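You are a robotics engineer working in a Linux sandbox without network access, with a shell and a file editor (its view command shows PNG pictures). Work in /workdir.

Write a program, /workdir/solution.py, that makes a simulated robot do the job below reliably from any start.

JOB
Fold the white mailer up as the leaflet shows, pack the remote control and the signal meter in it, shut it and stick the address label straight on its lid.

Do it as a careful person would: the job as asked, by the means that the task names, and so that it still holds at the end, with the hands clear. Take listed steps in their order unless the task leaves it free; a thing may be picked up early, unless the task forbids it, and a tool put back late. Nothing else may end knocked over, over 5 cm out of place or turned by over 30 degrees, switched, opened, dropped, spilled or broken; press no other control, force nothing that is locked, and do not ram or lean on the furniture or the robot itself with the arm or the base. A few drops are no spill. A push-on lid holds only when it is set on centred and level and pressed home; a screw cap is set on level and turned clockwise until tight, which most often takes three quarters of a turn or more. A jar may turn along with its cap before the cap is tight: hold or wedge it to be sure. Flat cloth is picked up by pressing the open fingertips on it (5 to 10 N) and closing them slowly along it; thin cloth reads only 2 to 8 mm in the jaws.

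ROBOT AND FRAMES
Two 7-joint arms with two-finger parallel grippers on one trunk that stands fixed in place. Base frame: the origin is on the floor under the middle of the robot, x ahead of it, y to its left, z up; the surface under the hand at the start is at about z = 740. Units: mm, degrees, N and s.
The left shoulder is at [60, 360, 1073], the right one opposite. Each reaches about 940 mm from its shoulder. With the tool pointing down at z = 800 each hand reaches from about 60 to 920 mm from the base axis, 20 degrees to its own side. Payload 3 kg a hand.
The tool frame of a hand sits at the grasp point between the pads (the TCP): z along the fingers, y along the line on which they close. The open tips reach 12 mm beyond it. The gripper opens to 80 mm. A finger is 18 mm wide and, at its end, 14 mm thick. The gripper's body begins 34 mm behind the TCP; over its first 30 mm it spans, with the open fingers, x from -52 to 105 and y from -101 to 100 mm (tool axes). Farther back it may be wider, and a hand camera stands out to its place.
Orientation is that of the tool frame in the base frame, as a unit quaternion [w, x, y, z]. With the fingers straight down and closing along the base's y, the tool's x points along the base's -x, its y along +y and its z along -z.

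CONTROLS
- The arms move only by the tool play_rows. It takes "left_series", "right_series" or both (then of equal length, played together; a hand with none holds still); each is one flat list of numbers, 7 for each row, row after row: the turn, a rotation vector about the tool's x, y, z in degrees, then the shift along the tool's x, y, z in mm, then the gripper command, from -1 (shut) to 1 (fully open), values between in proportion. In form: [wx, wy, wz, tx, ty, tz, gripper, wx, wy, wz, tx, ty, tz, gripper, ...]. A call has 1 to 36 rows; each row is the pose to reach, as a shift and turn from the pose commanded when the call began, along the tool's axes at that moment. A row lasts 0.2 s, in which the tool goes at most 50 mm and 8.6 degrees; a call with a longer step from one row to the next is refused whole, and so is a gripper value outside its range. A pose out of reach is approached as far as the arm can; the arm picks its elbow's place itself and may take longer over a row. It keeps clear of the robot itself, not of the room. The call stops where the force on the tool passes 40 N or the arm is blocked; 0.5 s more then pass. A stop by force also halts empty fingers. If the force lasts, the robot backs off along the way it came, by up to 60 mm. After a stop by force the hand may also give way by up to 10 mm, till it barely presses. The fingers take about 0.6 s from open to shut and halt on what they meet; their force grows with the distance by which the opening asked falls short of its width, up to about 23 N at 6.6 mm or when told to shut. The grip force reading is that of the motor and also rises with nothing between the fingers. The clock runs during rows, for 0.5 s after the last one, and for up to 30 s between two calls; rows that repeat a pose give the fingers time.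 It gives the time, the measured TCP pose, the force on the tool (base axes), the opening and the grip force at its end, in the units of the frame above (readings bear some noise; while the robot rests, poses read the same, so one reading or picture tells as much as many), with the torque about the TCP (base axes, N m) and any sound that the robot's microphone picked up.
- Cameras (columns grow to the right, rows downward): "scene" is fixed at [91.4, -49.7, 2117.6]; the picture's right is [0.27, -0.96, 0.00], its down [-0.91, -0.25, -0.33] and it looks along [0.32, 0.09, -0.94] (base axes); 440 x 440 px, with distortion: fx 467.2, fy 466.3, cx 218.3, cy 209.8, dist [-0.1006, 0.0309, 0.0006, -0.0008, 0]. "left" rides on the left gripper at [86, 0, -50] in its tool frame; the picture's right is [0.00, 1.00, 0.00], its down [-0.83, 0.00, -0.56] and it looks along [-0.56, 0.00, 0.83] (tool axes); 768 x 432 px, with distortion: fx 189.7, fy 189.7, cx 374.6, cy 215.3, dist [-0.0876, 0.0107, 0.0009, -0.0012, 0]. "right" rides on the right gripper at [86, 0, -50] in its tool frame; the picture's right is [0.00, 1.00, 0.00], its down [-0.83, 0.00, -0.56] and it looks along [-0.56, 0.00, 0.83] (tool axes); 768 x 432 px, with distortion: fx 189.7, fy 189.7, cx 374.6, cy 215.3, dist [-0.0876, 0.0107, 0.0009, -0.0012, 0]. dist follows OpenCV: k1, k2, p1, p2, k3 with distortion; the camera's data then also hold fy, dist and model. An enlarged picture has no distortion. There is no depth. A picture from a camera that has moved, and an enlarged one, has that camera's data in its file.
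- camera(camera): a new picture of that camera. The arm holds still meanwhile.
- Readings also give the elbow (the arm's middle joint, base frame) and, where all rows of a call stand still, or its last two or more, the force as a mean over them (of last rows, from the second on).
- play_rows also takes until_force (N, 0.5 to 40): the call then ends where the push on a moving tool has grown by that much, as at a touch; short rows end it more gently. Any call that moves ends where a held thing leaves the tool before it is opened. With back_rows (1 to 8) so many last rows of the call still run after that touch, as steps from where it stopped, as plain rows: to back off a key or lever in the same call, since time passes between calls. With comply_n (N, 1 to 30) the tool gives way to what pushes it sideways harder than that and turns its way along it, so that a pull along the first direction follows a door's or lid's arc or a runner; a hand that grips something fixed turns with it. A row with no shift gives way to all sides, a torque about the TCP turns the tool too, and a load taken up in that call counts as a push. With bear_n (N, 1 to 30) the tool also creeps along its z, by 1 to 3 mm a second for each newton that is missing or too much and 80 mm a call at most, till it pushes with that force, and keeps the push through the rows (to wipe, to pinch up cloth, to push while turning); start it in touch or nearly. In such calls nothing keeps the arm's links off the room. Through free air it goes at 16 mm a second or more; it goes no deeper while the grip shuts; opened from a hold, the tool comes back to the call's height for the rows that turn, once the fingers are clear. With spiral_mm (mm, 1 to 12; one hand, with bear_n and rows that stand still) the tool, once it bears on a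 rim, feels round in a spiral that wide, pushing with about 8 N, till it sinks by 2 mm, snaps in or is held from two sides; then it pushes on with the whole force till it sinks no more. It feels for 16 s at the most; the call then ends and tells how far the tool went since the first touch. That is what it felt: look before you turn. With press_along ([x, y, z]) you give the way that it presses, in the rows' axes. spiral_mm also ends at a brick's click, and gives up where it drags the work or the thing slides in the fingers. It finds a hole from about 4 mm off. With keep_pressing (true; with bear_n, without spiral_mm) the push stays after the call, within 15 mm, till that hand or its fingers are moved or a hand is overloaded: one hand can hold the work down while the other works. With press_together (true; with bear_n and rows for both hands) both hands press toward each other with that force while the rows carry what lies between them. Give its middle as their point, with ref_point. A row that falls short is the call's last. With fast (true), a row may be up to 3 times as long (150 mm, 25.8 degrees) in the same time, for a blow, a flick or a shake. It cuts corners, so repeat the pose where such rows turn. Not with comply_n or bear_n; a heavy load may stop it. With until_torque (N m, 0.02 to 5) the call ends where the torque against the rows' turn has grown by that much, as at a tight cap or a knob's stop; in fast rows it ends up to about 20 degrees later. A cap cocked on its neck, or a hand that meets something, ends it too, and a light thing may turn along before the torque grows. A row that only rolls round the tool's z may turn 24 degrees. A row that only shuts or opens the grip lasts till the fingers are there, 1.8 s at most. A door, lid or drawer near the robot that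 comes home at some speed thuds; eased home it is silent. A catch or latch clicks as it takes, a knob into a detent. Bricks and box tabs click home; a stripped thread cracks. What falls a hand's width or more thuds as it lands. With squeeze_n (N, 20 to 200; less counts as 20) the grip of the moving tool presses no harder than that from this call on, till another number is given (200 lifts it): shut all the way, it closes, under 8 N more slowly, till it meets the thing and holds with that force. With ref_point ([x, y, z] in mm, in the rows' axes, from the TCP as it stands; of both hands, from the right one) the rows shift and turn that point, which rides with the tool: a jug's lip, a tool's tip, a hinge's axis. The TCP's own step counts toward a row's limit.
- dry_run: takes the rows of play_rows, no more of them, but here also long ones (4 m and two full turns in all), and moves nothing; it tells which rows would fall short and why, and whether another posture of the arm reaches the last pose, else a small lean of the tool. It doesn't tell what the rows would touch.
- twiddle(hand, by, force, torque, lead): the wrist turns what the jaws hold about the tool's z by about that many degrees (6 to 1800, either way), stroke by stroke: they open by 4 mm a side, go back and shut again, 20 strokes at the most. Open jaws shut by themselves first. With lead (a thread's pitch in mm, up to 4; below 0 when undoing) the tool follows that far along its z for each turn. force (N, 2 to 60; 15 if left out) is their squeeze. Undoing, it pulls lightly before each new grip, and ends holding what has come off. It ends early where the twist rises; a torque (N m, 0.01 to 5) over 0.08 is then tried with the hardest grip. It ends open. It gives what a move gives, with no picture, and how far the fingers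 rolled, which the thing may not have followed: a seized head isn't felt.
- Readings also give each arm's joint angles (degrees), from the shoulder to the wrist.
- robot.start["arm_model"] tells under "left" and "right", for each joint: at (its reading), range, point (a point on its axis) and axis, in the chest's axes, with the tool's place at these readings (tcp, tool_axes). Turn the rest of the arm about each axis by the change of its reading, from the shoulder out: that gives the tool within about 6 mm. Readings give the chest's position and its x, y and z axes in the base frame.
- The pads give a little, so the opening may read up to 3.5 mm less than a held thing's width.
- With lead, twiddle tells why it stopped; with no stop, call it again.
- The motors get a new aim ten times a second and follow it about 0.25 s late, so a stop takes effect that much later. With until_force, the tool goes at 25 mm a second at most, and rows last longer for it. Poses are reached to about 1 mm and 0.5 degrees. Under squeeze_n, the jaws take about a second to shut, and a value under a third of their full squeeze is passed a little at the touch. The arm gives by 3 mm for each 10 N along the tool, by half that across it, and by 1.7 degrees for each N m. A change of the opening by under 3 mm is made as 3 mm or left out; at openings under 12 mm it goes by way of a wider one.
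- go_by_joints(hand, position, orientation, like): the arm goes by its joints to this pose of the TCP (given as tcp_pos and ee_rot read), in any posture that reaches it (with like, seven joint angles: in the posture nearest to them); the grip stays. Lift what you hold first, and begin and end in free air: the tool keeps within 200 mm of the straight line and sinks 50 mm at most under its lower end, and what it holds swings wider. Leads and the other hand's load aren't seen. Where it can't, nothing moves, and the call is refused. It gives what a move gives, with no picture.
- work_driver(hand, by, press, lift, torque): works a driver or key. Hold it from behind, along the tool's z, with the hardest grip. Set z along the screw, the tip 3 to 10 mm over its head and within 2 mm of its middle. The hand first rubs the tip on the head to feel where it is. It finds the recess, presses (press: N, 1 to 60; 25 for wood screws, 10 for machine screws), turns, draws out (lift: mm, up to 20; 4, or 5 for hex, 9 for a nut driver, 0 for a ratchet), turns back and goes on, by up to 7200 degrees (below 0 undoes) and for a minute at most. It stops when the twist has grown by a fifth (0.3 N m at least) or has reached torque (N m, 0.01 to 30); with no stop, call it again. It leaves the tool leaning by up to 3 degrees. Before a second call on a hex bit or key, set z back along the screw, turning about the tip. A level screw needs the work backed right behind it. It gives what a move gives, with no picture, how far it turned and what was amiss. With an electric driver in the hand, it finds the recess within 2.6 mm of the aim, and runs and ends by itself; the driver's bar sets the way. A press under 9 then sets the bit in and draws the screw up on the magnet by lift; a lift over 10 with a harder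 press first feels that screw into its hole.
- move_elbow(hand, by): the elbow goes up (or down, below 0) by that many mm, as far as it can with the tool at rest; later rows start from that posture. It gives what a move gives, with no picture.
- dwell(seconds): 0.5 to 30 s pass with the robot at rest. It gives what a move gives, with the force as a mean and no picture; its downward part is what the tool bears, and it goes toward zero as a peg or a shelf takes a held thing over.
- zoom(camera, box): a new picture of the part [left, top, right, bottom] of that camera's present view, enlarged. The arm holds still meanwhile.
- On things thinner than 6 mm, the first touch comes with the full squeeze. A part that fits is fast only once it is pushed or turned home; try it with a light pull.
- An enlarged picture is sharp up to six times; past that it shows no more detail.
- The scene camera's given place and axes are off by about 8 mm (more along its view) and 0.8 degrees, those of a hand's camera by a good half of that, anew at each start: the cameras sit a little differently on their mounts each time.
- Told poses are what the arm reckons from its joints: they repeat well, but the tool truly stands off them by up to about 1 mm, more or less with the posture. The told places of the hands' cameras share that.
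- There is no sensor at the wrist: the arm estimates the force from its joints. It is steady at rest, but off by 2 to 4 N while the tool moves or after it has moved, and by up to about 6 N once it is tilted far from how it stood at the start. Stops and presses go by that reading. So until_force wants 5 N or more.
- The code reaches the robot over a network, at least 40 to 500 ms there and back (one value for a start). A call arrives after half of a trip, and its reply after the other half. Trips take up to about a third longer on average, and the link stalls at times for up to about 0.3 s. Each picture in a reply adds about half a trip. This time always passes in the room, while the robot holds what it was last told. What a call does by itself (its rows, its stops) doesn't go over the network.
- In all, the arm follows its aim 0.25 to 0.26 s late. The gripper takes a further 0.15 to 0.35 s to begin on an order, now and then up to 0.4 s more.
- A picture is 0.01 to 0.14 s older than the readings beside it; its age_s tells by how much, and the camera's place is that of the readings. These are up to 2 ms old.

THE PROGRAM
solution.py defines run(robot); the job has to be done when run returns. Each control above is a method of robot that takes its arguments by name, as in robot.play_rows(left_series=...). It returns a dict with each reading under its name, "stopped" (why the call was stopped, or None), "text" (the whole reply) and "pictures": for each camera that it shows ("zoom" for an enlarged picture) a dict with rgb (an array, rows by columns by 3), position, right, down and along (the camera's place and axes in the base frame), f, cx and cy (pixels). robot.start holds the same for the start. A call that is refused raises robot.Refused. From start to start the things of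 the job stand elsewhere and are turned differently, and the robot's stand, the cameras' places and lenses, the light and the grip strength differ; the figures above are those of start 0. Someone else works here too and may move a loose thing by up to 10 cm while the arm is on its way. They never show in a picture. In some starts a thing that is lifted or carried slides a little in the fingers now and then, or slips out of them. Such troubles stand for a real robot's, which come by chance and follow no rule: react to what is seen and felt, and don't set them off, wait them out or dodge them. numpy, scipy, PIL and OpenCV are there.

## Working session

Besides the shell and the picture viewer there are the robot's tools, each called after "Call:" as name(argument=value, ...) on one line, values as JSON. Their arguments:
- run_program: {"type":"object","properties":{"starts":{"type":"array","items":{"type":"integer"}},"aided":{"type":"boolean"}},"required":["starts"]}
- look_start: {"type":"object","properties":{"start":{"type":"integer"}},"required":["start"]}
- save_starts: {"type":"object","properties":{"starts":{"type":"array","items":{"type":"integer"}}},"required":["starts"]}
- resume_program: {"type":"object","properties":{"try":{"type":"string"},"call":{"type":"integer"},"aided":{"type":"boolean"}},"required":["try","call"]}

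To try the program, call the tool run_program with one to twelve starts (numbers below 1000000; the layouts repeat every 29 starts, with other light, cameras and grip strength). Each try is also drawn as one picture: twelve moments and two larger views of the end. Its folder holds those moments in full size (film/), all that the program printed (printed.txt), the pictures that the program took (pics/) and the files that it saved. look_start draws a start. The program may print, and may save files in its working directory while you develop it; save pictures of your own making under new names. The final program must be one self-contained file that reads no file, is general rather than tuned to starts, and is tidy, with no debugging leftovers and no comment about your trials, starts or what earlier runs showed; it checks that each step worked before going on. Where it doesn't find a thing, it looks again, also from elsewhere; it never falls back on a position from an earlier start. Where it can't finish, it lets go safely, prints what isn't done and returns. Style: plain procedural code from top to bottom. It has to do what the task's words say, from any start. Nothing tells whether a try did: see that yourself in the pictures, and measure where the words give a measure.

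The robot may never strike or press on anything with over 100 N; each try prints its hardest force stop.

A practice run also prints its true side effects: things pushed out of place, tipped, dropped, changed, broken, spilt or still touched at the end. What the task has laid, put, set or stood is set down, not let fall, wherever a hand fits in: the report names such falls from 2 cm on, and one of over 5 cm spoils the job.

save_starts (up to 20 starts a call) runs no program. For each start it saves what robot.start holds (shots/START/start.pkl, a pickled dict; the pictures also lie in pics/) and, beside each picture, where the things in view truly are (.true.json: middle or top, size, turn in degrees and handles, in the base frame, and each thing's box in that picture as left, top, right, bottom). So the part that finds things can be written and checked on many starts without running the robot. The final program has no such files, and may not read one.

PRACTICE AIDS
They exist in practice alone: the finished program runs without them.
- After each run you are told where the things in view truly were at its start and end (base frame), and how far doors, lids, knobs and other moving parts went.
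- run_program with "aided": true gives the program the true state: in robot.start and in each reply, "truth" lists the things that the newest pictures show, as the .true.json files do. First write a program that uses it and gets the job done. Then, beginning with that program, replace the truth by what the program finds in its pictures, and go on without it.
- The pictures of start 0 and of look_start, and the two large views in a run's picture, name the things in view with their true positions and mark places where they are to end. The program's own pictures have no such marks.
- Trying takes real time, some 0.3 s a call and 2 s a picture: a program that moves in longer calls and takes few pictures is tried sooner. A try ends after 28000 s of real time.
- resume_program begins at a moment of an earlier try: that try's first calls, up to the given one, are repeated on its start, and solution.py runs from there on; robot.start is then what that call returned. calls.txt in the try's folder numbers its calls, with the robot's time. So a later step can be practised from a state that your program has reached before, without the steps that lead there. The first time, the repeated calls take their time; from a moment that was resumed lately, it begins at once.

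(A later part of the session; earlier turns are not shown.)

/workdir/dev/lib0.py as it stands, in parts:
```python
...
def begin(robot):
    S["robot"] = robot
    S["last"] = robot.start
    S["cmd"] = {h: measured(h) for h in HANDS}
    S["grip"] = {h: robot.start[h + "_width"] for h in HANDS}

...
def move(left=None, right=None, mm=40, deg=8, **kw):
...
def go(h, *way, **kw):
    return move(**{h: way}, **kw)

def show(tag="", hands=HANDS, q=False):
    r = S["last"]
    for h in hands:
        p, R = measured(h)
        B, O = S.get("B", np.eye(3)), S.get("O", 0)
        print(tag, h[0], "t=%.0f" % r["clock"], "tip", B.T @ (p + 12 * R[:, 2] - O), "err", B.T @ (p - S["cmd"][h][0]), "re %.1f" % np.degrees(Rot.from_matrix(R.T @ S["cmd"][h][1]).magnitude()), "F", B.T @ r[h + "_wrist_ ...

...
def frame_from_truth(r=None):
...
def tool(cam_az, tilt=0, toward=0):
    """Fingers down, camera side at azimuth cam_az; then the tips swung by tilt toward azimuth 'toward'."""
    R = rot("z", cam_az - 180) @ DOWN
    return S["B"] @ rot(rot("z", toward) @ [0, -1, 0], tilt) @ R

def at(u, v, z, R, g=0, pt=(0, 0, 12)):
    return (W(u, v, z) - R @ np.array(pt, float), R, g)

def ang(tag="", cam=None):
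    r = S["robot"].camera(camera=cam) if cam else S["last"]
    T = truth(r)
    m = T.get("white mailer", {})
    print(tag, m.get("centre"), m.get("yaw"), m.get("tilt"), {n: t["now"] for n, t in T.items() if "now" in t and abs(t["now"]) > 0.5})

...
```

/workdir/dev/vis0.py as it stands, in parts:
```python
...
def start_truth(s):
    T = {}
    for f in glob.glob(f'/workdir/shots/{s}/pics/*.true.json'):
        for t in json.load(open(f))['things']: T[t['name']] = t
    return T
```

Call:
run_program(starts=[22], aided=true)

```text
start 22: the program ran to its end; ended at 59 s after 40 calls; force stops 1, the hardest at 62 N; side effects: none; picture: runs/017_start22/film.png
truly, at the start (base frame, mm): white mailer middle [451.0, -65.0, 741.0], turned -82.0 degrees; remote control middle [557.0, 352.0, 748.0], turned -95.0 degrees; white mailer inside top [455.0, -64.0, 743.0], turned -82.0 degrees; signal meter middle [555.0, 186.0, 748.0], turned -90.0 degrees; address label middle [482.0, -362.0, 815.0], turned -114.0 degrees; label feeder middle [519.0, -379.0, 777.0], turned -114.0 degrees; white mailer right back ear middle [545.0, -168.0, 741.0], turned to 0.0 degrees (shut 90.0, open 0.0); white mailer right inner wall middle [477.0, -253.0, 741.0], turned to 0.0 degrees (shut 90.0, open 0.0); white mailer right lid wing middle [625.0, -148.0, 741.0], turned to 0.0 degrees (shut 90.0, open 0.0); white mailer right wall top middle [472.0, -222.0, 741.0], turned to 0.0 degrees (shut 90.0, open 0.0); white mailer right outer wall middle [468.0, -189.0, 741.0], turned to -0.0 degrees (shut 90.0, open 0.0); white mailer back wall middle [532.0, -54.0, 741.0], turned to -0.0 degrees (shut 90.0, open 0.0); white mailer right front ear middle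 [388.0, -189.0, 741.0], turned to -0.0 degrees (shut 90.0, open 0.0); white mailer lid middle [610.0, -43.0, 741.0], turned to -0.0 degrees (shut 90.0, open 0.0); white mailer left lid wing middle [596.0, 62.0, 741.0], turned to 0.0 degrees (shut 90.0, open 0.0); leaflet middle [816.0, -57.0, 873.0], turned -95.0 degrees
truly, at the end (base frame, mm): white mailer middle [489.0, -62.0, 742.0], turned -84.0 degrees; remote control middle [557.0, 352.0, 748.0], turned -95.0 degrees; white mailer inside top [493.0, -61.0, 743.0], turned -84.0 degrees; signal meter middle [555.0, 186.0, 748.0], turned -90.0 degrees; white mailer right outer wall middle [502.0, -187.0, 742.0], turned to 0.3 degrees (shut 90.0, open 0.0); white mailer front wall middle [411.0, -70.0, 753.0], turned to 22.1 degrees (shut 90.0, open 0.0); white mailer right front ear middle [424.0, -184.0, 752.0], turned to 0.0 degrees (shut 90.0, open 0.0); white mailer right wall top middle [506.0, -219.0, 742.0], turned to -0.0 degrees (shut 90.0, open 0.0); white mailer right back ear middle [580.0, -168.0, 742.0], turned to 0.0 degrees (shut 90.0, open 0.0); white mailer left front ear middle [400.0, 44.0, 752.0], turned to 0.0 degrees (shut 90.0, open 0.0); white mailer right inner wall middle [509.0, -251.0, 742.0], turned to -0.0 degrees (shut 90.0, open 0.0); white mailer back wall middle [570.0, -53.0, 741.0], turned to 0.1 degrees (shut 90.0, open 0.0); white mailer left outer wall middle [476.0, 63.0, 742.0], turned to 0.5 degrees (shut 90.0, open 0.0); white mailer right lid wing middle [660.0, -150.0, 742.0], turned to 0.0 degrees (shut 90.0, open 0.0); white mailer left wall top middle [472.0, 96.0, 742.0], turned to -0.0 degrees (shut 90.0, open 0.0); white mailer lid middle [649.0, -45.0,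 742.0], turned to 0.1 degrees (shut 90.0, open 0.0)
truly, parts that move: white mailer right back ear turns from 90 (shut) to 0 (open) degrees: 0 at the start, 0 to 0 on the way, 0 at the end; white mailer right inner wall turns from 90 (shut) to 0 (open) degrees: 0 at the start, 0 to 0 on the way, -0 at the end; white mailer right lid wing turns from 90 (shut) to 0 (open) degrees: 0 at the start, 0 to 0 on the way, 0 at the end; white mailer right wall top turns from 90 (shut) to 0 (open) degrees: 0 at the start, 0 to 0 on the way, -0 at the end; white mailer right outer wall turns from 90 (shut) to 0 (open) degrees: -0 at the start, -0 to 0.4 on the way, 0.3 at the end; white mailer back wall turns from 90 (shut) to 0 (open) degrees: -0 at the start, -0 to 0.1 on the way, 0.1 at the end; white mailer right front ear turns from 90 (shut) to 0 (open) degrees: -0 at the start, -0 to -0 on the way, 0 at the end; white mailer lid turns from 90 (shut) to 0 (open) degrees: -0 at the start, -0.2 to 0.1 on the way, 0.1 at the end
0.1 8.7] re 0.1 F [ 4.1 -7.9 26.1] w 0.0 
 l t=13 tip [ -25.1 -160.6    0.6] err [-0.  -2.1  0.3] re 0.2 F [-0.6 -5.5  0.8] w 79.4 
0 [454.0, -64.0, 741.0] -82.0 0 {}
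 l t=14 tip [ -25.3 -160.5    4.2] err [-0.3 -2.1 -0.5] re 0.3 F [ 0.1 -5.1 -1.4] w 79.4 
5 [454.0, -64.0, 741.0] -82.0 0 {'front wall': 3.5}
 l t=16 tip [ -25.3 -159.8    7.5] err [-0.3 -2.1 -1.5] re 0.3 F [-2.4 -5.1 -1.5] w 79.4 
10 [454.0, -64.0, 741.0] -82.0 0 {'front wall': 6.8}
 l t=17 tip [ -25.3 -158.8   11.5] err [-0.3 -2.1 -1.8] re 0.5 F [ 1.4 -5.  -2.2] w 79.4 
15 [455.0, -64.0, 741.0] -82.0 0 {'front wall': 10.6}
 l t=19 tip [ -25.4 -157.7   16.1] err [-0.3 -2.4 -1.3] re 0.4 F [ 1.2 -5.4 -2.3] w 79.0 
20 [455.0, -64.0, 741.0] -82.0 0 {'front wall': 15.0}
 l t=20 tip [ -25.1 -154.    24.2] err [-0.1 -2.6 -1.1] re 0.4 F [ 1.1 -5.5 -1.9] w 79.0 
30 [456.0, -64.0, 741.0] -82.0 0 {'front wall': 23.3}
 l t=22 tip [ -25.1 -149.1   31.8] err [-0.1 -3.2 -0.5] re 0.2 F [-1.3 -8.2  1.5] w 78.7 
40 [456.0, -64.0, 741.0] -82.0 0 {'front wall': 31.9}
 l t=24 tip [ -24.6 -142.7   39. ] err [ 0.4 -3.5  0.7] re 0.1 F [-0.6 -9.2  4. ] w 78.7 
50 [457.0, -64.0, 741.0] -82.0 0 {'front wall': 40.6}
 l t=25 tip [ -24.6 -134.8   45.5] err [ 0.4 -3.4  2.4] re 0.5 F [ -1.9 -10.    7.3] w 78.4 
60 [457.0, -64.0, 741.0] -82.0 0 {'front wall': 51.1}
STOPPED: stopped in row 3 (right hand): the force on the tool passed its limit 
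 l t=27 tip [ -24.3 -129.7   45.6] err [0. 0. 0.] re 0.0 F [ 1.2  1.3 -0.3] w 80.0 
 r t=27 tip [-25.4  18.9   7.5] err [-0.4  3.8  9. ] re 0.4 F [-1.4 -2.1  6.9] w 8.6 
in [475.0, -62.0, 741.0] -83.0 0 {'front wall': 22.7, 'left outer wall': 0.7}
 l t=36 tip [ -24.8 -108.5   30. ] err [ 0.2 -2.5  0. ] re 0.0 F [0.3 0.1 0.5] w 80.0 
90 [475.0, -62.0, 741.0] -83.0 0 {'front wall': 22.7, 'left outer wall': 0.7}
released [474.0, -62.0, 742.0] -83.0 0 {'front wall': 22.3, 'left outer wall': 0.6}
 l t=43 tip [ -25.2 -100.3   30. ] err [-0.2 -2.3  0. ] re 0.0 F [0.8 0.6 0.5] w 80.0 
105 [476.0, -62.0, 742.0] -83.0 0 {'front wall': 21.9, 'left outer wall': 0.6}
released [476.0, -62.0, 742.0] -83.0 0 {'front wall': 21.9, 'left outer wall': 0.6}
 l t=50 tip [-24.4 -91.1  30.2] err [ 0.6 -2.4  0.2] re 0.2 F [ 2.   0.2 -0.5] w 80.0 
120 [489.0, -62.0, 742.0] -84.0 0 {'front wall': 22.1}
released [489.0, -62.0, 742.0] -84.0 0 {'front wall': 22.1}
NOTE {'left hand out of reach, approached as far as the arm can': 'row 21 (row 21: the arm would meet the other arm; short by 7.0 mm and 0.0 degrees)'}
```

```bash
cd /workdir/dev; cat > e4.py <<'EOF'
def run(robot):
    begin(robot)
    frame_from_truth()
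    Rr = tool(90, 25, -90); Rl = tool(180, 0, 0)
    U = -25; F = (0, 53, 12)
    def pl(v, z): return at(U, v + 3, z, Rl, 80, F)
    move(left=[at(U - 100, -135, 150, Rl, 80)], right=[at(100, 45, 200, tool(0), 0), at(U, 25, 150, Rr, 0)])
    move(left=[pl(-123, 10)], right=[at(U, 25, 15, Rr, 0)])
    move(left=[pl(-120, 1)], right=[at(U, 25, 7, Rr, 0)], mm=4)
    go("right", at(U, 25, -1.5, Rr, 0), mm=3)
    go("left", pl(-116, 0.3), mm=4)
    def arc(a, L): return pl(-51.5 - L * np.cos(np.radians(a)), 0.3 + L * np.sin(np.radians(a)))
    go("left", *[arc(a, 56) for a in range(0, 51, 5)], mm=3); show("", ["left"]); ang(50, "left")
    for a, L in ((60, 55), (70, 54), (80, 51)):
        go("left", arc(a, L), mm=3); show("", ["left"]); ang(a, "left")
    R2 = tool(0, 20, 180)
    go("right", at(U, 35, 30, Rr), at(100, 45, 50, R2), at(85, 10, 16, R2)); go("right", at(85, 10, 0, R2), mm=4); ang("moved", "left")
    for a in (90, 105, 120, 135):
        go("left", arc(a, 45), mm=4); show("", ["left"]); ang(a, "left")
        go("left", arc(a - 20, 45), arc(a - 45, 45), mm=8); ang("released", "left")
        go("left", arc(a - 20, 45), mm=8)
    go("left", arc(80, 45), mm=8)
    robot.dwell(seconds=10); ang("later", "left")
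    robot.dwell(seconds=30); ang("later", "left")
EOF
cat lib0.py e4.py > ../solution.py
```

```text
(no output)
```

Call:
run_program(starts=[22], aided=true)

```text
start 22: the program ran to its end; ended at 46 s after 32 calls; force stops 0; side effects: mailer is still touched; picture: runs/018_start22/film.png
truly, at the start (base frame, mm): white mailer middle [451.0, -65.0, 741.0], turned -82.0 degrees; remote control middle [557.0, 352.0, 748.0], turned -95.0 degrees; white mailer inside top [455.0, -64.0, 743.0], turned -82.0 degrees; signal meter middle [555.0, 186.0, 748.0], turned -90.0 degrees; address label middle [482.0, -362.0, 815.0], turned -114.0 degrees; label feeder middle [519.0, -379.0, 777.0], turned -114.0 degrees; white mailer right back ear middle [545.0, -168.0, 741.0], turned to 0.0 degrees (shut 90.0, open 0.0); white mailer right inner wall middle [477.0, -253.0, 741.0], turned to 0.0 degrees (shut 90.0, open 0.0); white mailer right lid wing middle [625.0, -148.0, 741.0], turned to 0.0 degrees (shut 90.0, open 0.0); white mailer right wall top middle [472.0, -222.0, 741.0], turned to 0.0 degrees (shut 90.0, open 0.0); white mailer right outer wall middle [468.0, -189.0, 741.0], turned to -0.0 degrees (shut 90.0, open 0.0); white mailer back wall middle [532.0, -54.0, 741.0], turned to -0.0 degrees (shut 90.0, open 0.0); white mailer right front ear middle [388.0, -189.0, 741.0], turned to -0.0 degrees (shut 90.0, open 0.0); white mailer lid middle [610.0, -43.0, 741.0], turned to -0.0 degrees (shut 90.0, open 0.0); white mailer left lid wing middle [596.0, 62.0, 741.0], turned to 0.0 degrees (shut 90.0, open 0.0); leaflet middle [816.0, -57.0, 873.0], turned -95.0 degrees
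truly, at the end (base frame, mm): white mailer middle [465.0, -63.0, 742.0], turned -83.0 degrees; remote control middle [557.0, 352.0, 748.0], turned -95.0 degrees; white mailer inside top [469.0, -63.0, 743.0], turned -83.0 degrees; signal meter middle [555.0, 186.0, 748.0], turned -90.0 degrees; white mailer right outer wall middle [481.0, -188.0, 742.0], turned to 0.2 degrees (shut 90.0, open 0.0); white mailer front wall middle [389.0, -73.0, 756.0], turned to 29.8 degrees (shut 90.0, open 0.0); white mailer right wall top middle [485.0, -220.0, 742.0], turned to -0.0 degrees (shut 90.0, open 0.0); white mailer right front ear middle [405.0, -187.0, 755.0], turned to 0.0 degrees (shut 90.0, open 0.0); white mailer right back ear middle [559.0, -167.0, 742.0], turned to 0.0 degrees (shut 90.0, open 0.0); white mailer left front ear middle [375.0, 41.0, 755.0], turned to 0.0 degrees (shut 90.0, open 0.0); white mailer right inner wall middle [489.0, -252.0, 742.0], turned to -0.0 degrees (shut 90.0, open 0.0); white mailer back wall middle [546.0, -53.0, 741.0], turned to -0.0 degrees (shut 90.0, open 0.0); white mailer left outer wall middle [449.0, 61.0, 742.0], turned to 0.2 degrees (shut 90.0, open 0.0); white mailer right lid wing middle [638.0, -148.0, 742.0], turned to 0.0 degrees (shut 90.0, open 0.0); white mailer left wall top middle [445.0, 94.0, 742.0], turned to -0.0 degrees (shut 90.0, open 0.0); white mailer lid middle [624.0, -43.0, 742.0], turned to 0.0 degrees (shut 90.0, open 0.0)
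truly, parts that move: white mailer right back ear turns from 90 (shut) to 0 (open) degrees: 0 at the start, 0 to 0 on the way, 0 at the end; white mailer right inner wall turns from 90 (shut) to 0 (open) degrees: 0 at the start, 0 to 0 on the way, -0 at the end; white mailer right lid wing turns from 90 (shut) to 0 (open) degrees: 0 at the start, 0 to 0 on the way, 0 at the end; white mailer right wall top turns from 90 (shut) to 0 (open) degrees: 0 at the start, 0 to 0 on the way, -0 at the end; white mailer right outer wall turns from 90 (shut) to 0 (open) degrees: -0 at the start, -0 to 0.5 on the way, 0.2 at the end; white mailer back wall turns from 90 (shut) to 0 (open) degrees: -0 at the start, -0 to -0 on the way, -0 at the end; white mailer right front ear turns from 90 (shut) to 0 (open) degrees: -0 at the start, -0 to -0 on the way, 0 at the end; white mailer lid turns from 90 (shut) to 0 (open) degrees: -0 at the start, -0 to 0.1 on the way, 0 at the end
frame [451. -65. 741.] -82.12606186827438
 l t=16 tip [ -25.2 -141.    42.8] err [-0.2 -3.5 -0.4] re 0.3 F [-2.4 -7.4  2.4] w 79.0 
50 [456.0, -63.0, 741.0] -82.0 0 {'front wall': 45.8}
 l t=18 tip [ -25.4 -131.7   49.6] err [-0.3 -2.8  1.7] re 0.5 F [-3.4 -8.3  6.1] w 79.0 
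60 [456.0, -63.0, 741.0] -82.0 0 {'front wall': 57.3}
 l t=20 tip [ -25.2 -122.5   54. ] err [-0.1 -2.6  3. ] re 0.8 F [-2.8 -6.4  8.1] w 79.0 
70 [456.0, -63.0, 741.0] -82.0 0 {'front wall': 67.5}
 l t=22 tip [ -25.1 -112.3   56.1] err [-0.1 -2.2  5.6] re 1.3 F [-4.3 -5.2 14.3] w 79.4 
80 [456.0, -63.0, 741.0] -82.0 0 {'front wall': 77.9}
moved [465.0, -63.0, 741.0] -83.0 0 {'front wall': 37.8}
 l t=29 tip [ -25.3 -101.7   45. ] err [-0.3 -0.2 -0.3] re 0.3 F [0.4 0.5 0. ] w 80.0 
90 [465.0, -63.0, 742.0] -83.0 0 {'front wall': 37.8}
released [465.0, -63.0, 741.0] -83.0 0 {'front wall': 29.8}
 l t=35 tip [-25.1 -89.5  43.4] err [-0.1  0.3 -0.4] re 0.2 F [ 0.2 -0.   0.2] w 80.0 
105 [465.0, -63.0, 742.0] -83.0 0 {'front wall': 29.8}
released [465.0, -63.0, 742.0] -83.0 0 {'front wall': 29.8}
NOTE {'left hand out of reach, approached as far as the arm can': 'row 6 (row 6: the arm would meet the other arm; short by 4.0 mm and 0.0 degrees)'}
 l t=40 tip [-25.2 -86.5  40.8] err [-0.2 -7.6  1.5] re 0.2 F [ 0.2 -0.3  0.5] w 80.0 
120 [465.0, -63.0, 742.0] -83.0 0 {'front wall': 29.8}
released [465.0, -63.0, 742.0] -83.0 0 {'front wall': 29.8}
NOTE {'left hand out of reach, approached as far as the arm can': 'row 6 (row 6: the arm would meet the other arm; short by 6.0 mm and 0.0 degrees)'}
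```

```bash
cd /workdir; ls; ls dev runs; cat dev/lib0.py; cat dev/e4.py; cat dev/vis0.py
```

```text
dev
geo.py
pics
runs
shots
solution.py
start0
dev:
e1.py
e2.py
e3.py
e4.py
lib0.py
mont.py
t1.py
t2.py
vis0.py

runs:
003_start0
004_start0
005_start1
006_start1
007_start1
008_start1
009_start1
010_start1
011_start1
012_start1
013_start1
014_start1
015_start2
016_start22
017_start22
018_start22
import numpy as np, cv2, time, pickle
from scipy.spatial.transform import Rotation as Rot
np.set_printoptions(precision=1, suppress=True, linewidth=200)
S = {}
HANDS = ("left", "right")
DOWN = np.array([[-1., 0, 0], [0, 1, 0], [0, 0, -1]])

def rot(axis, deg):
    a = np.array({"x": [1, 0, 0], "y": [0, 1, 0], "z": [0, 0, 1]}[axis] if isinstance(axis, str) else axis, float)
    return Rot.from_rotvec(a / np.linalg.norm(a) * np.radians(deg)).as_matrix()

def measured(h, r=None):
    r = r or S["last"]
    q = r[h + "_ee_rot"]
    return np.array(r[h + "_tcp_pos"], float), Rot.from_quat([q[1], q[2], q[3], q[0]]).as_matrix()

def begin(robot):
    S["robot"] = robot
    S["last"] = robot.start
    S["cmd"] = {h: measured(h) for h in HANDS}
    S["grip"] = {h: robot.start[h + "_width"] for h in HANDS}

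def steps(h, way, mm, deg):
    p, R = S["cmd"][h]; g = S["grip"][h]
    out = []
    for w in way:
        p1, R1 = np.array(w[0], float), w[1]
        g1 = w[2] if len(w) > 2 else g
        rv = Rot.from_matrix(R.T @ R1).as_rotvec()
        n = max(1, int(np.ceil(max(np.linalg.norm(p1 - p) / mm, np.degrees(np.linalg.norm(rv)) / deg))))
        for k in range(1, n + 1):
            out.append((p + (p1 - p) * k / n, R @ Rot.from_rotvec(rv * k / n).as_matrix(), g1))
        p, R, g = p1, R1, g1
    return out

def move(left=None, right=None, mm=40, deg=8, **kw):
    rows = {h: steps(h, w, mm, deg) for h, w in (("left", left), ("right", right)) if w is not None}
    n = max(len(v) for v in rows.values())
    for v in rows.values():
        v += [v[-1]] * (n - len(v))
    for i in range(0, n, 36):
        args = {}
        for h, v in rows.items():
            p0, R0 = S["cmd"][h]
            args[h + "_series"] = [float(x) for p, R, g in v[i:i + 36] for x in
                                   (*Rot.from_matrix(R0.T @ R).as_rotvec(degrees=True), *(R0.T @ (p - p0)), np.clip(g / 40 - 1, -1, 1))]
        r = S["last"] = S["robot"].play_rows(**args, **kw)
        for h, v in rows.items():
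            p, R, g = v[i:i + 36][-1]
            S["cmd"][h] = measured(h) if r["stopped"] or "bear_n" in kw else (p, R)
            S["grip"][h] = g
        extra = {k: v for k, v in r.items() if not k.startswith(("left_", "right_", "chest", "left joints", "right joints")) and k not in ("stopped", "text", "clock", "truth", "pictures")}
        extra = {k: v for k, v in extra.items() if not k.startswith("stop")}
        if extra: print("NOTE", str(extra)[:300])
        if r["stopped"]:
            print("STOPPED:", r["stopped"][:70])
            break
        if any(np.linalg.norm(measured(h)[0] - S["cmd"][h][0]) > 12 for h in rows):
            raise SystemExit
    return r

def go(h, *way, **kw):
    return move(**{h: way}, **kw)

def show(tag="", hands=HANDS, q=False):
    r = S["last"]
    for h in hands:
        p, R = measured(h)
        B, O = S.get("B", np.eye(3)), S.get("O", 0)
        print(tag, h[0], "t=%.0f" % r["clock"], "tip", B.T @ (p + 12 * R[:, 2] - O), "err", B.T @ (p - S["cmd"][h][0]), "re %.1f" % np.degrees(Rot.from_matrix(R.T @ S["cmd"][h][1]).magnitude()), "F", B.T @ r[h + "_wrist_force"], "w", r[h + "_width"], np.round(r[h + "_joint angles"]).astype(int) if q else "")

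def truth(r=None):
    return {t["name"].replace("white mailer ", ""): t for t in (r or S["last"]).get("truth", [])}

def angles(r=None):
    return {n: t["now"] for n, t in truth(r).items() if "now" in t}

def frame_from_truth(r=None):
    T = truth(r); m = T["white mailer"]
    c = np.array(m["centre"], float); yaw = m["yaw"]
    for n, ref in (("right inner wall", 0), ("left inner wall", 180), ("tuck flap", 90)):
        if n in T and abs(T[n]["now"]) < 1 and abs(T[n]["centre"][2] - 741) < 2:
            d = np.array(T[n]["centre"]) - c
            yaw = np.degrees(np.arctan2(d[1], d[0])) - ref
            break
    S["O"] = np.array([c[0], c[1], 740.]); S["B"] = rot("z", yaw)
    print("frame", c, yaw)

def W(u, v, z):
    return S["O"] + S["B"] @ np.array([u, v, z], float)

def tool(cam_az, tilt=0, toward=0):
    """Fingers down, camera side at azimuth cam_az; then the tips swung by tilt toward azimuth 'toward'."""
    R = rot("z", cam_az - 180) @ DOWN
    return S["B"] @ rot(rot("z", toward) @ [0, -1, 0], tilt) @ R

def at(u, v, z, R, g=0, pt=(0, 0, 12)):
    return (W(u, v, z) - R @ np.array(pt, float), R, g)

def ang(tag="", cam=None):
    r = S["robot"].camera(camera=cam) if cam else S["last"]
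    T = truth(r)
    m = T.get("white mailer", {})
    print(tag, m.get("centre"), m.get("yaw"), m.get("tilt"), {n: t["now"] for n, t in T.items() if "now" in t and abs(t["now"]) > 0.5})

def tip(h):
    p, R = measured(h)
    return S["B"].T @ (p + 12 * R[:, 2] - S["O"])

def press(h, n, rows=6, **kw):
    p, R = S["cmd"][h]
    return go(h, *[(p, R)] * rows, bear_n=n, keep_pressing=True, **kw)

def liftoff(h, d=25):
    p, R = S["cmd"][h]
    go(h, (p + [0, 0, d], R), (p + [0, 0, d], R), mm=15)
    S["cmd"][h] = measured(h)
def run(robot):
    begin(robot)
    frame_from_truth()
    Rr = tool(90, 25, -90); Rl = tool(180, 0, 0)
    U = -25; F = (0, 53, 12)
    def pl(v, z): return at(U, v + 3, z, Rl, 80, F)
    move(left=[at(U - 100, -135, 150, Rl, 80)], right=[at(100, 45, 200, tool(0), 0), at(U, 25, 150, Rr, 0)])
    move(left=[pl(-123, 10)], right=[at(U, 25, 15, Rr, 0)])
    move(left=[pl(-120, 1)], right=[at(U, 25, 7, Rr, 0)], mm=4)
    go("right", at(U, 25, -1.5, Rr, 0), mm=3)
    go("left", pl(-116, 0.3), mm=4)
    def arc(a, L): return pl(-51.5 - L * np.cos(np.radians(a)), 0.3 + L * np.sin(np.radians(a)))
    go("left", *[arc(a, 56) for a in range(0, 51, 5)], mm=3); show("", ["left"]); ang(50, "left")
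    for a, L in ((60, 55), (70, 54), (80, 51)):
        go("left", arc(a, L), mm=3); show("", ["left"]); ang(a, "left")
    R2 = tool(0, 20, 180)
    go("right", at(U, 35, 30, Rr), at(100, 45, 50, R2), at(85, 10, 16, R2)); go("right", at(85, 10, 0, R2), mm=4); ang("moved", "left")
    for a in (90, 105, 120, 135):
        go("left", arc(a, 45), mm=4); show("", ["left"]); ang(a, "left")
        go("left", arc(a - 20, 45), arc(a - 45, 45), mm=8); ang("released", "left")
        go("left", arc(a - 20, 45), mm=8)
    go("left", arc(80, 45), mm=8)
    robot.dwell(seconds=10); ang("later", "left")
    robot.dwell(seconds=30); ang("later", "left")
import numpy as np, cv2, json, pickle, glob
def project(pic, P):
    d = np.asarray(P, float) - pic["position"]
    z = d @ np.asarray(pic["along"])
    zz = np.where(z > 1, z, 1.)
    x, y = d @ np.asarray(pic["right"]) / zz, d @ np.asarray(pic["down"]) / zz
    ok = (z > 1)
    if "dist" in pic:
        k1, k2, p1, p2, k3 = pic["dist"]
        r2 = x * x + y * y
        ok &= r2 < 9
        s = 1 + r2 * (k1 + r2 * (k2 + r2 * k3))
        x, y = x * s + 2 * p1 * x * y + p2 * (r2 + 2 * x * x), y * s + p1 * (r2 + 2 * y * y) + 2 * p2 * x * y
    u, v = pic["cx"] + pic["f"] * x, pic["cy"] + pic.get("fy", pic["f"]) * y
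    return np.stack([np.where(ok, u, -1e4), np.where(ok, v, -1e4)], -1)
def warp(pic, P):
    uv = project(pic, P).astype(np.float32)
    return cv2.remap(pic["rgb"], uv[..., 0], uv[..., 1], cv2.INTER_LINEAR)
def loadpic(path):
    p = json.load(open(path.replace(".png", ".json")))
    p = {k: (np.array(v) if isinstance(v, list) else v) for k, v in p.items()}
    p["rgb"] = cv2.imread(path)[..., ::-1].copy()
    return p
def start_truth(s):
    T = {}
    for f in glob.glob(f'/workdir/shots/{s}/pics/*.true.json'):
        for t in json.load(open(f))['things']: T[t['name']] = t
    return T
```

View /workdir/start0/pics/000_scene.png

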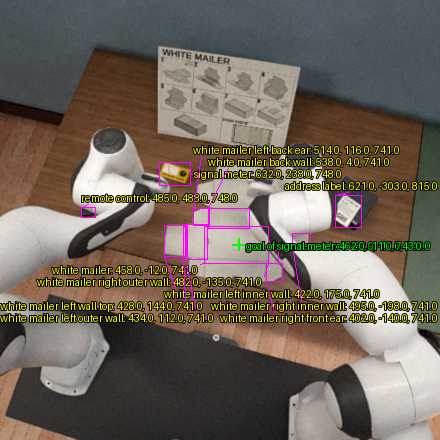

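```bash
cd /workdir; cat > dev/t3.py <<'E'
import sys; sys.path.insert(0,'dev')
from vis0 import *
for s in range(29):
    T=start_truth(s)
    m=T.get('white mailer',{})
    f=lambda n:(np.round(T[n]['centre'][:2]).astype(int).tolist(), T[n].get('yaw')) if n in T else None
    print(s, f('white mailer'), 'rem',f('remote control'),'met',f('signal meter'),'feed',f('label feeder'),'leaf',f('leaflet'))
E
python3 dev/t3.py; cat runs/018_start22/printed.txt | tail -30; python3 - <<'E'
import pickle,numpy as np
np.set_printoptions(precision=3,suppress=True)
d=pickle.load(open('/workdir/shots/0/start.pkl','rb'))
print(d.keys())
print(d['arm_model']['right'])
E
```

```text
0 ([458, -12], -79.0) rem ([485, 488], -155.0) met ([632, 238], -94.0) feed None leaf None
1 ([376, -50], -88.0) rem ([443, 286], -112.0) met ([667, 296], -174.0) feed ([601, -393], -82.0) leaf ([790, -65], -85.0)
2 ([526, 139], -89.0) rem ([548, 489], 56.0) met ([679, 460], 163.0) feed None leaf None
3 ([506, 157], -72.0) rem ([635, 424], 76.0) met ([753, 358], 175.0) feed None leaf None
4 ([472, -112], -117.0) rem ([515, 335], 50.0) met ([653, 264], -165.0) feed None leaf None
5 ([464, 17], -164.0) rem ([457, 347], 11.0) met ([597, 201], -18.0) feed ([681, -389], -99.0) leaf None
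6 ([563, 106], 57.0) rem ([354, 369], 37.0) met ([561, 431], -84.0) feed None leaf None
7 ([606, 4], 62.0) rem ([725, 408], 68.0) met ([492, 307], 11.0) feed None leaf None
8 ([366, -142], -89.0) rem ([603, 197], 171.0) met ([340, 211], -119.0) feed ([663, -356], -86.0) leaf ([824, -17], -90.0)
9 ([466, 72], -150.0) rem ([390, 382], -140.0) met ([709, 356], -154.0) feed ([619, -296], -55.0) leaf ([844, -26], -98.0)
10 ([600, 135], -89.0) rem ([505, 563], 176.0) met ([684, 539], -175.0) feed None leaf None
11 ([553, 176], -114.0) rem ([772, 422], 70.0) met ([564, 462], -13.0) feed ([735, -109], -122.0) leaf None
12 ([474, 94], 128.0) rem ([475, 346], 66.0) met ([656, 240], 19.0) feed ([615, -313], -95.0) leaf ([866, 11], -92.0)
13 ([557, 57], 117.0) rem ([345, 275], -38.0) met ([477, 367], 39.0) feed ([417, -210], -105.0) leaf None
14 ([366, -58], -112.0) rem ([393, 247], 159.0) met ([559, 126], -14.0) feed ([483, -460], -112.0) leaf None
15 ([451, 2], 169.0) rem ([366, 236], 131.0) met ([552, 160], -10.0) feed ([479, -413], -114.0) leaf None
16 ([436, -111], -92.0) rem ([578, 228], 97.0) met ([643, 380], -121.0) feed ([733, -337], -89.0) leaf None
17 ([493, 10], -48.0) rem ([548, 282], 178.0) met ([491, 427], 17.0) feed None leaf None
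18 ([377, 101], -94.0) rem ([432, 408], 112.0) met ([566, 459], 159.0) feed None leaf ([789, 89], -84.0)
19 ([450, -75], -77.0) rem ([504, 194], 137.0) met ([346, 265], 107.0) feed ([578, -384], -119.0) leaf None
20 ([468, 93], 58.0) rem ([536, 320], -159.0) met ([608, 451], 25.0) feed ([591, -222], -54.0) leaf None
21 ([556, 108], 166.0) rem ([488, 390], -57.0) met ([770, 356], 7.0) feed ([561, -354], -114.0) leaf None
22 ([451, -65], -82.0) rem ([557, 352], -95.0) met ([555, 186], -90.0) feed ([519, -379], -114.0) leaf ([816, -57], -95.0)
23 ([449, 100], 42.0) rem ([455, 452], 10.0) met ([573, 334], 104.0) feed ([425, -242], -61.0) leaf ([813, -13], -94.0)
24 ([572, 155], 136.0) rem ([555, 496], 103.0) met ([739, 428], -125.0) feed None leaf None
25 ([383, 166], -126.0) rem ([384, 361], -180.0) met ([460, 480], -10.0) feed ([650, -274], -119.0) leaf ([797, 72], -86.0)
26 ([448, 74], 135.0) rem ([331, 466], -35.0) met ([471, 260], -35.0) feed None leaf None
27 ([530, 48], 120.0) rem ([557, 291], 170.0) met ([607, 410], -75.0) feed ([719, -292], -77.0) leaf ([863, 22], -88.0)
28 ([527, 98], 108.0) rem ([541, 389], -55.0) met ([719, 380], 51.0) feed ([756, -317], -106.0) leaf ([892, 1], -96.0)
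frame [451. -65. 741.] -82.12606186827438
 l t=16 tip [ -25.2 -141.    42.8] err [-0.2 -3.5 -0.4] re 0.3 F [-2.4 -7.4  2.4] w 79.0 
50 [456.0, -63.0, 741.0] -82.0 0 {'front wall': 45.8}
 l t=18 tip [ -25.4 -131.7   49.6] err [-0.3 -2.8  1.7] re 0.5 F [-3.4 -8.3  6.1] w 79.0 
60 [456.0, -63.0, 741.0] -82.0 0 {'front wall': 57.3}
 l t=20 tip [ -25.2 -122.5   54. ] err [-0.1 -2.6  3. ] re 0.8 F [-2.8 -6.4  8.1] w 79.0 
70 [456.0, -63.0, 741.0] -82.0 0 {'front wall': 67.5}
 l t=22 tip [ -25.1 -112.3   56.1] err [-0.1 -2.2  5.6] re 1.3 F [-4.3 -5.2 14.3] w 79.4 
80 [456.0, -63.0, 741.0] -82.0 0 {'front wall': 77.9}
moved [465.0, -63.0, 741.0] -83.0 0 {'front wall': 37.8}
 l t=29 tip [ -25.3 -101.7   45. ] err [-0.3 -0.2 -0.3] re 0.3 F [0.4 0.5 0. ] w 80.0 
90 [465.0, -63.0, 742.0] -83.0 0 {'front wall': 37.8}
released [465.0, -63.0, 741.0] -83.0 0 {'front wall': 29.8}
 l t=35 tip [-25.1 -89.5  43.4] err [-0.1  0.3 -0.4] re 0.2 F [ 0.2 -0.   0.2] w 80.0 
105 [465.0, -63.0, 742.0] -83.0 0 {'front wall': 29.8}
released [465.0, -63.0, 742.0] -83.0 0 {'front wall': 29.8}
NOTE {'left hand out of reach, approached as far as the arm can': 'row 6 (row 6: the arm would meet the other arm; short by 4.0 mm and 0.0 degrees)'}
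 l t=40 tip [-25.2 -86.5  40.8] err [-0.2 -7.6  1.5] re 0.2 F [ 0.2 -0.3  0.5] w 80.0 
120 [465.0, -63.0, 742.0] -83.0 0 {'front wall': 29.8}
released [465.0, -63.0, 742.0] -83.0 0 {'front wall': 29.8}
NOTE {'left hand out of reach, approached as far as the arm can': 'row 6 (row 6: the arm would meet the other arm; short by 6.0 mm and 0.0 degrees)'}
dict_keys(['stopped', 'text', 'clock', 'left_tcp_pos', 'left_ee_rot', 'left_wrist_force', 'left_wrist_torque', 'left_width', 'left_finger_force', 'left_joint angles', 'left_elbow', 'right_tcp_pos', 'right_ee_rot', 'right_wrist_force', 'right_wrist_torque', 'right_width', 'right_finger_force', 'right_joint angles', 'right_elbow', 'chest position', 'chest axes', 'pictures', 'arm_model'])
{'at': [23.53, -0.85, 4.87, 128.99, 0.09, 51.85, 28.34], 'range': [[-164.0, 164.0], [-99.0, 99.0], [-164.0, 164.0], [6.0, 174.0], [-164.0, 164.0], [-33.0, 179.0], [-209.0, 119.0]], 'point': [[60.0, -360.0, 0.0], [60.0, -360.0, 0.0], [55.7, -361.9, 316.0], [128.3, -322.6, 317.2], [438.8, -154.9, 144.9], [438.8, -154.9, 144.9], [516.3, -113.1, 37.9]], 'axis': [[0.0, 0.0, 1.0], [-0.3993, 0.9168, 0.0], [-0.0136, -0.0059, 0.9999], [-0.4757, 0.8796, -0.0013], [0.6921, 0.3735, -0.6177], [-0.4748, 0.8801, 0.0], [0.0, 0.0001, -1.0]], 'slides': [False, False, False, False, False, False, False], 'tcp': [516.3, -113.1, -62.1], 'tool_axes': [[-1.0, -0.0002, 0.0], [-0.0002, 1.0, 0.0001], [0.0, 0.0001, -1.0]]}
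```

```bash
cd /workdir; cat > dev/e5.py <<'E'
def run(robot):
    begin(robot)
    frame_from_truth()
    Rr = tool(90, 25, -90); Rl = tool(180, 0, 0)
    U = -25; F = (0, 53, 12)
    def pl(v, z): return at(U, v + 3, z, Rl, 80, F)
    move(left=[at(U - 100, -135, 150, Rl, 80)], right=[at(100, 45, 200, tool(0), 0), at(U, 25, 150, Rr, 0)])
    move(left=[pl(-123, 10)], right=[at(U, 25, 15, Rr, 0)])
    move(left=[pl(-120, 1)], right=[at(U, 25, 7, Rr, 0)], mm=4)
    go("right", at(U, 25, -1.5, Rr, 0), mm=3)
    go("left", pl(-116, 0.3), mm=4)
    def arc(a, L): return pl(-51.5 - L * np.cos(np.radians(a)), 0.3 + L * np.sin(np.radians(a)))
    go("left", *[arc(a, 56) for a in range(0, 61, 5)], mm=3); ang(60, "left")
    go("left", arc(60, 70), pl(-135, 50), mm=8); ang("rel")
    R2 = tool(0, 25, 180)
    go("right", at(U, 35, 40, Rr), at(160, 0, 60, R2, 70), at(152, 0, 16, R2, 70)); go("right", at(152, 0, 1, R2, 70), mm=4); ang("moved", "left")
    show()
    frame_from_truth()
    U = 20
    go("left", pl(-135, 5), pl(-105, 4), mm=10)
    def arc(a, L):
        a = np.radians(a)
        return pl(-51.5 - L * np.cos(a) - 3 - 1.5 * np.sin(a), 1.5 + L * np.sin(a) - 1.5 * np.cos(a))
    for a in (60, 90, 110, 130, 150, 170):
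        go("left", *[arc(b, 45) for b in range(20, a + 1, 10)], mm=8); show("", ["left"]); ang(a)
        go("left", *[arc(b, 45) for b in range(a, 19, -10)], mm=12); ang("  released")
    ang("", "left")
    robot.dwell(seconds=30); ang("later", "left")
E
cat dev/lib0.py dev/e5.py > solution.py
```

```text
(no output)
```

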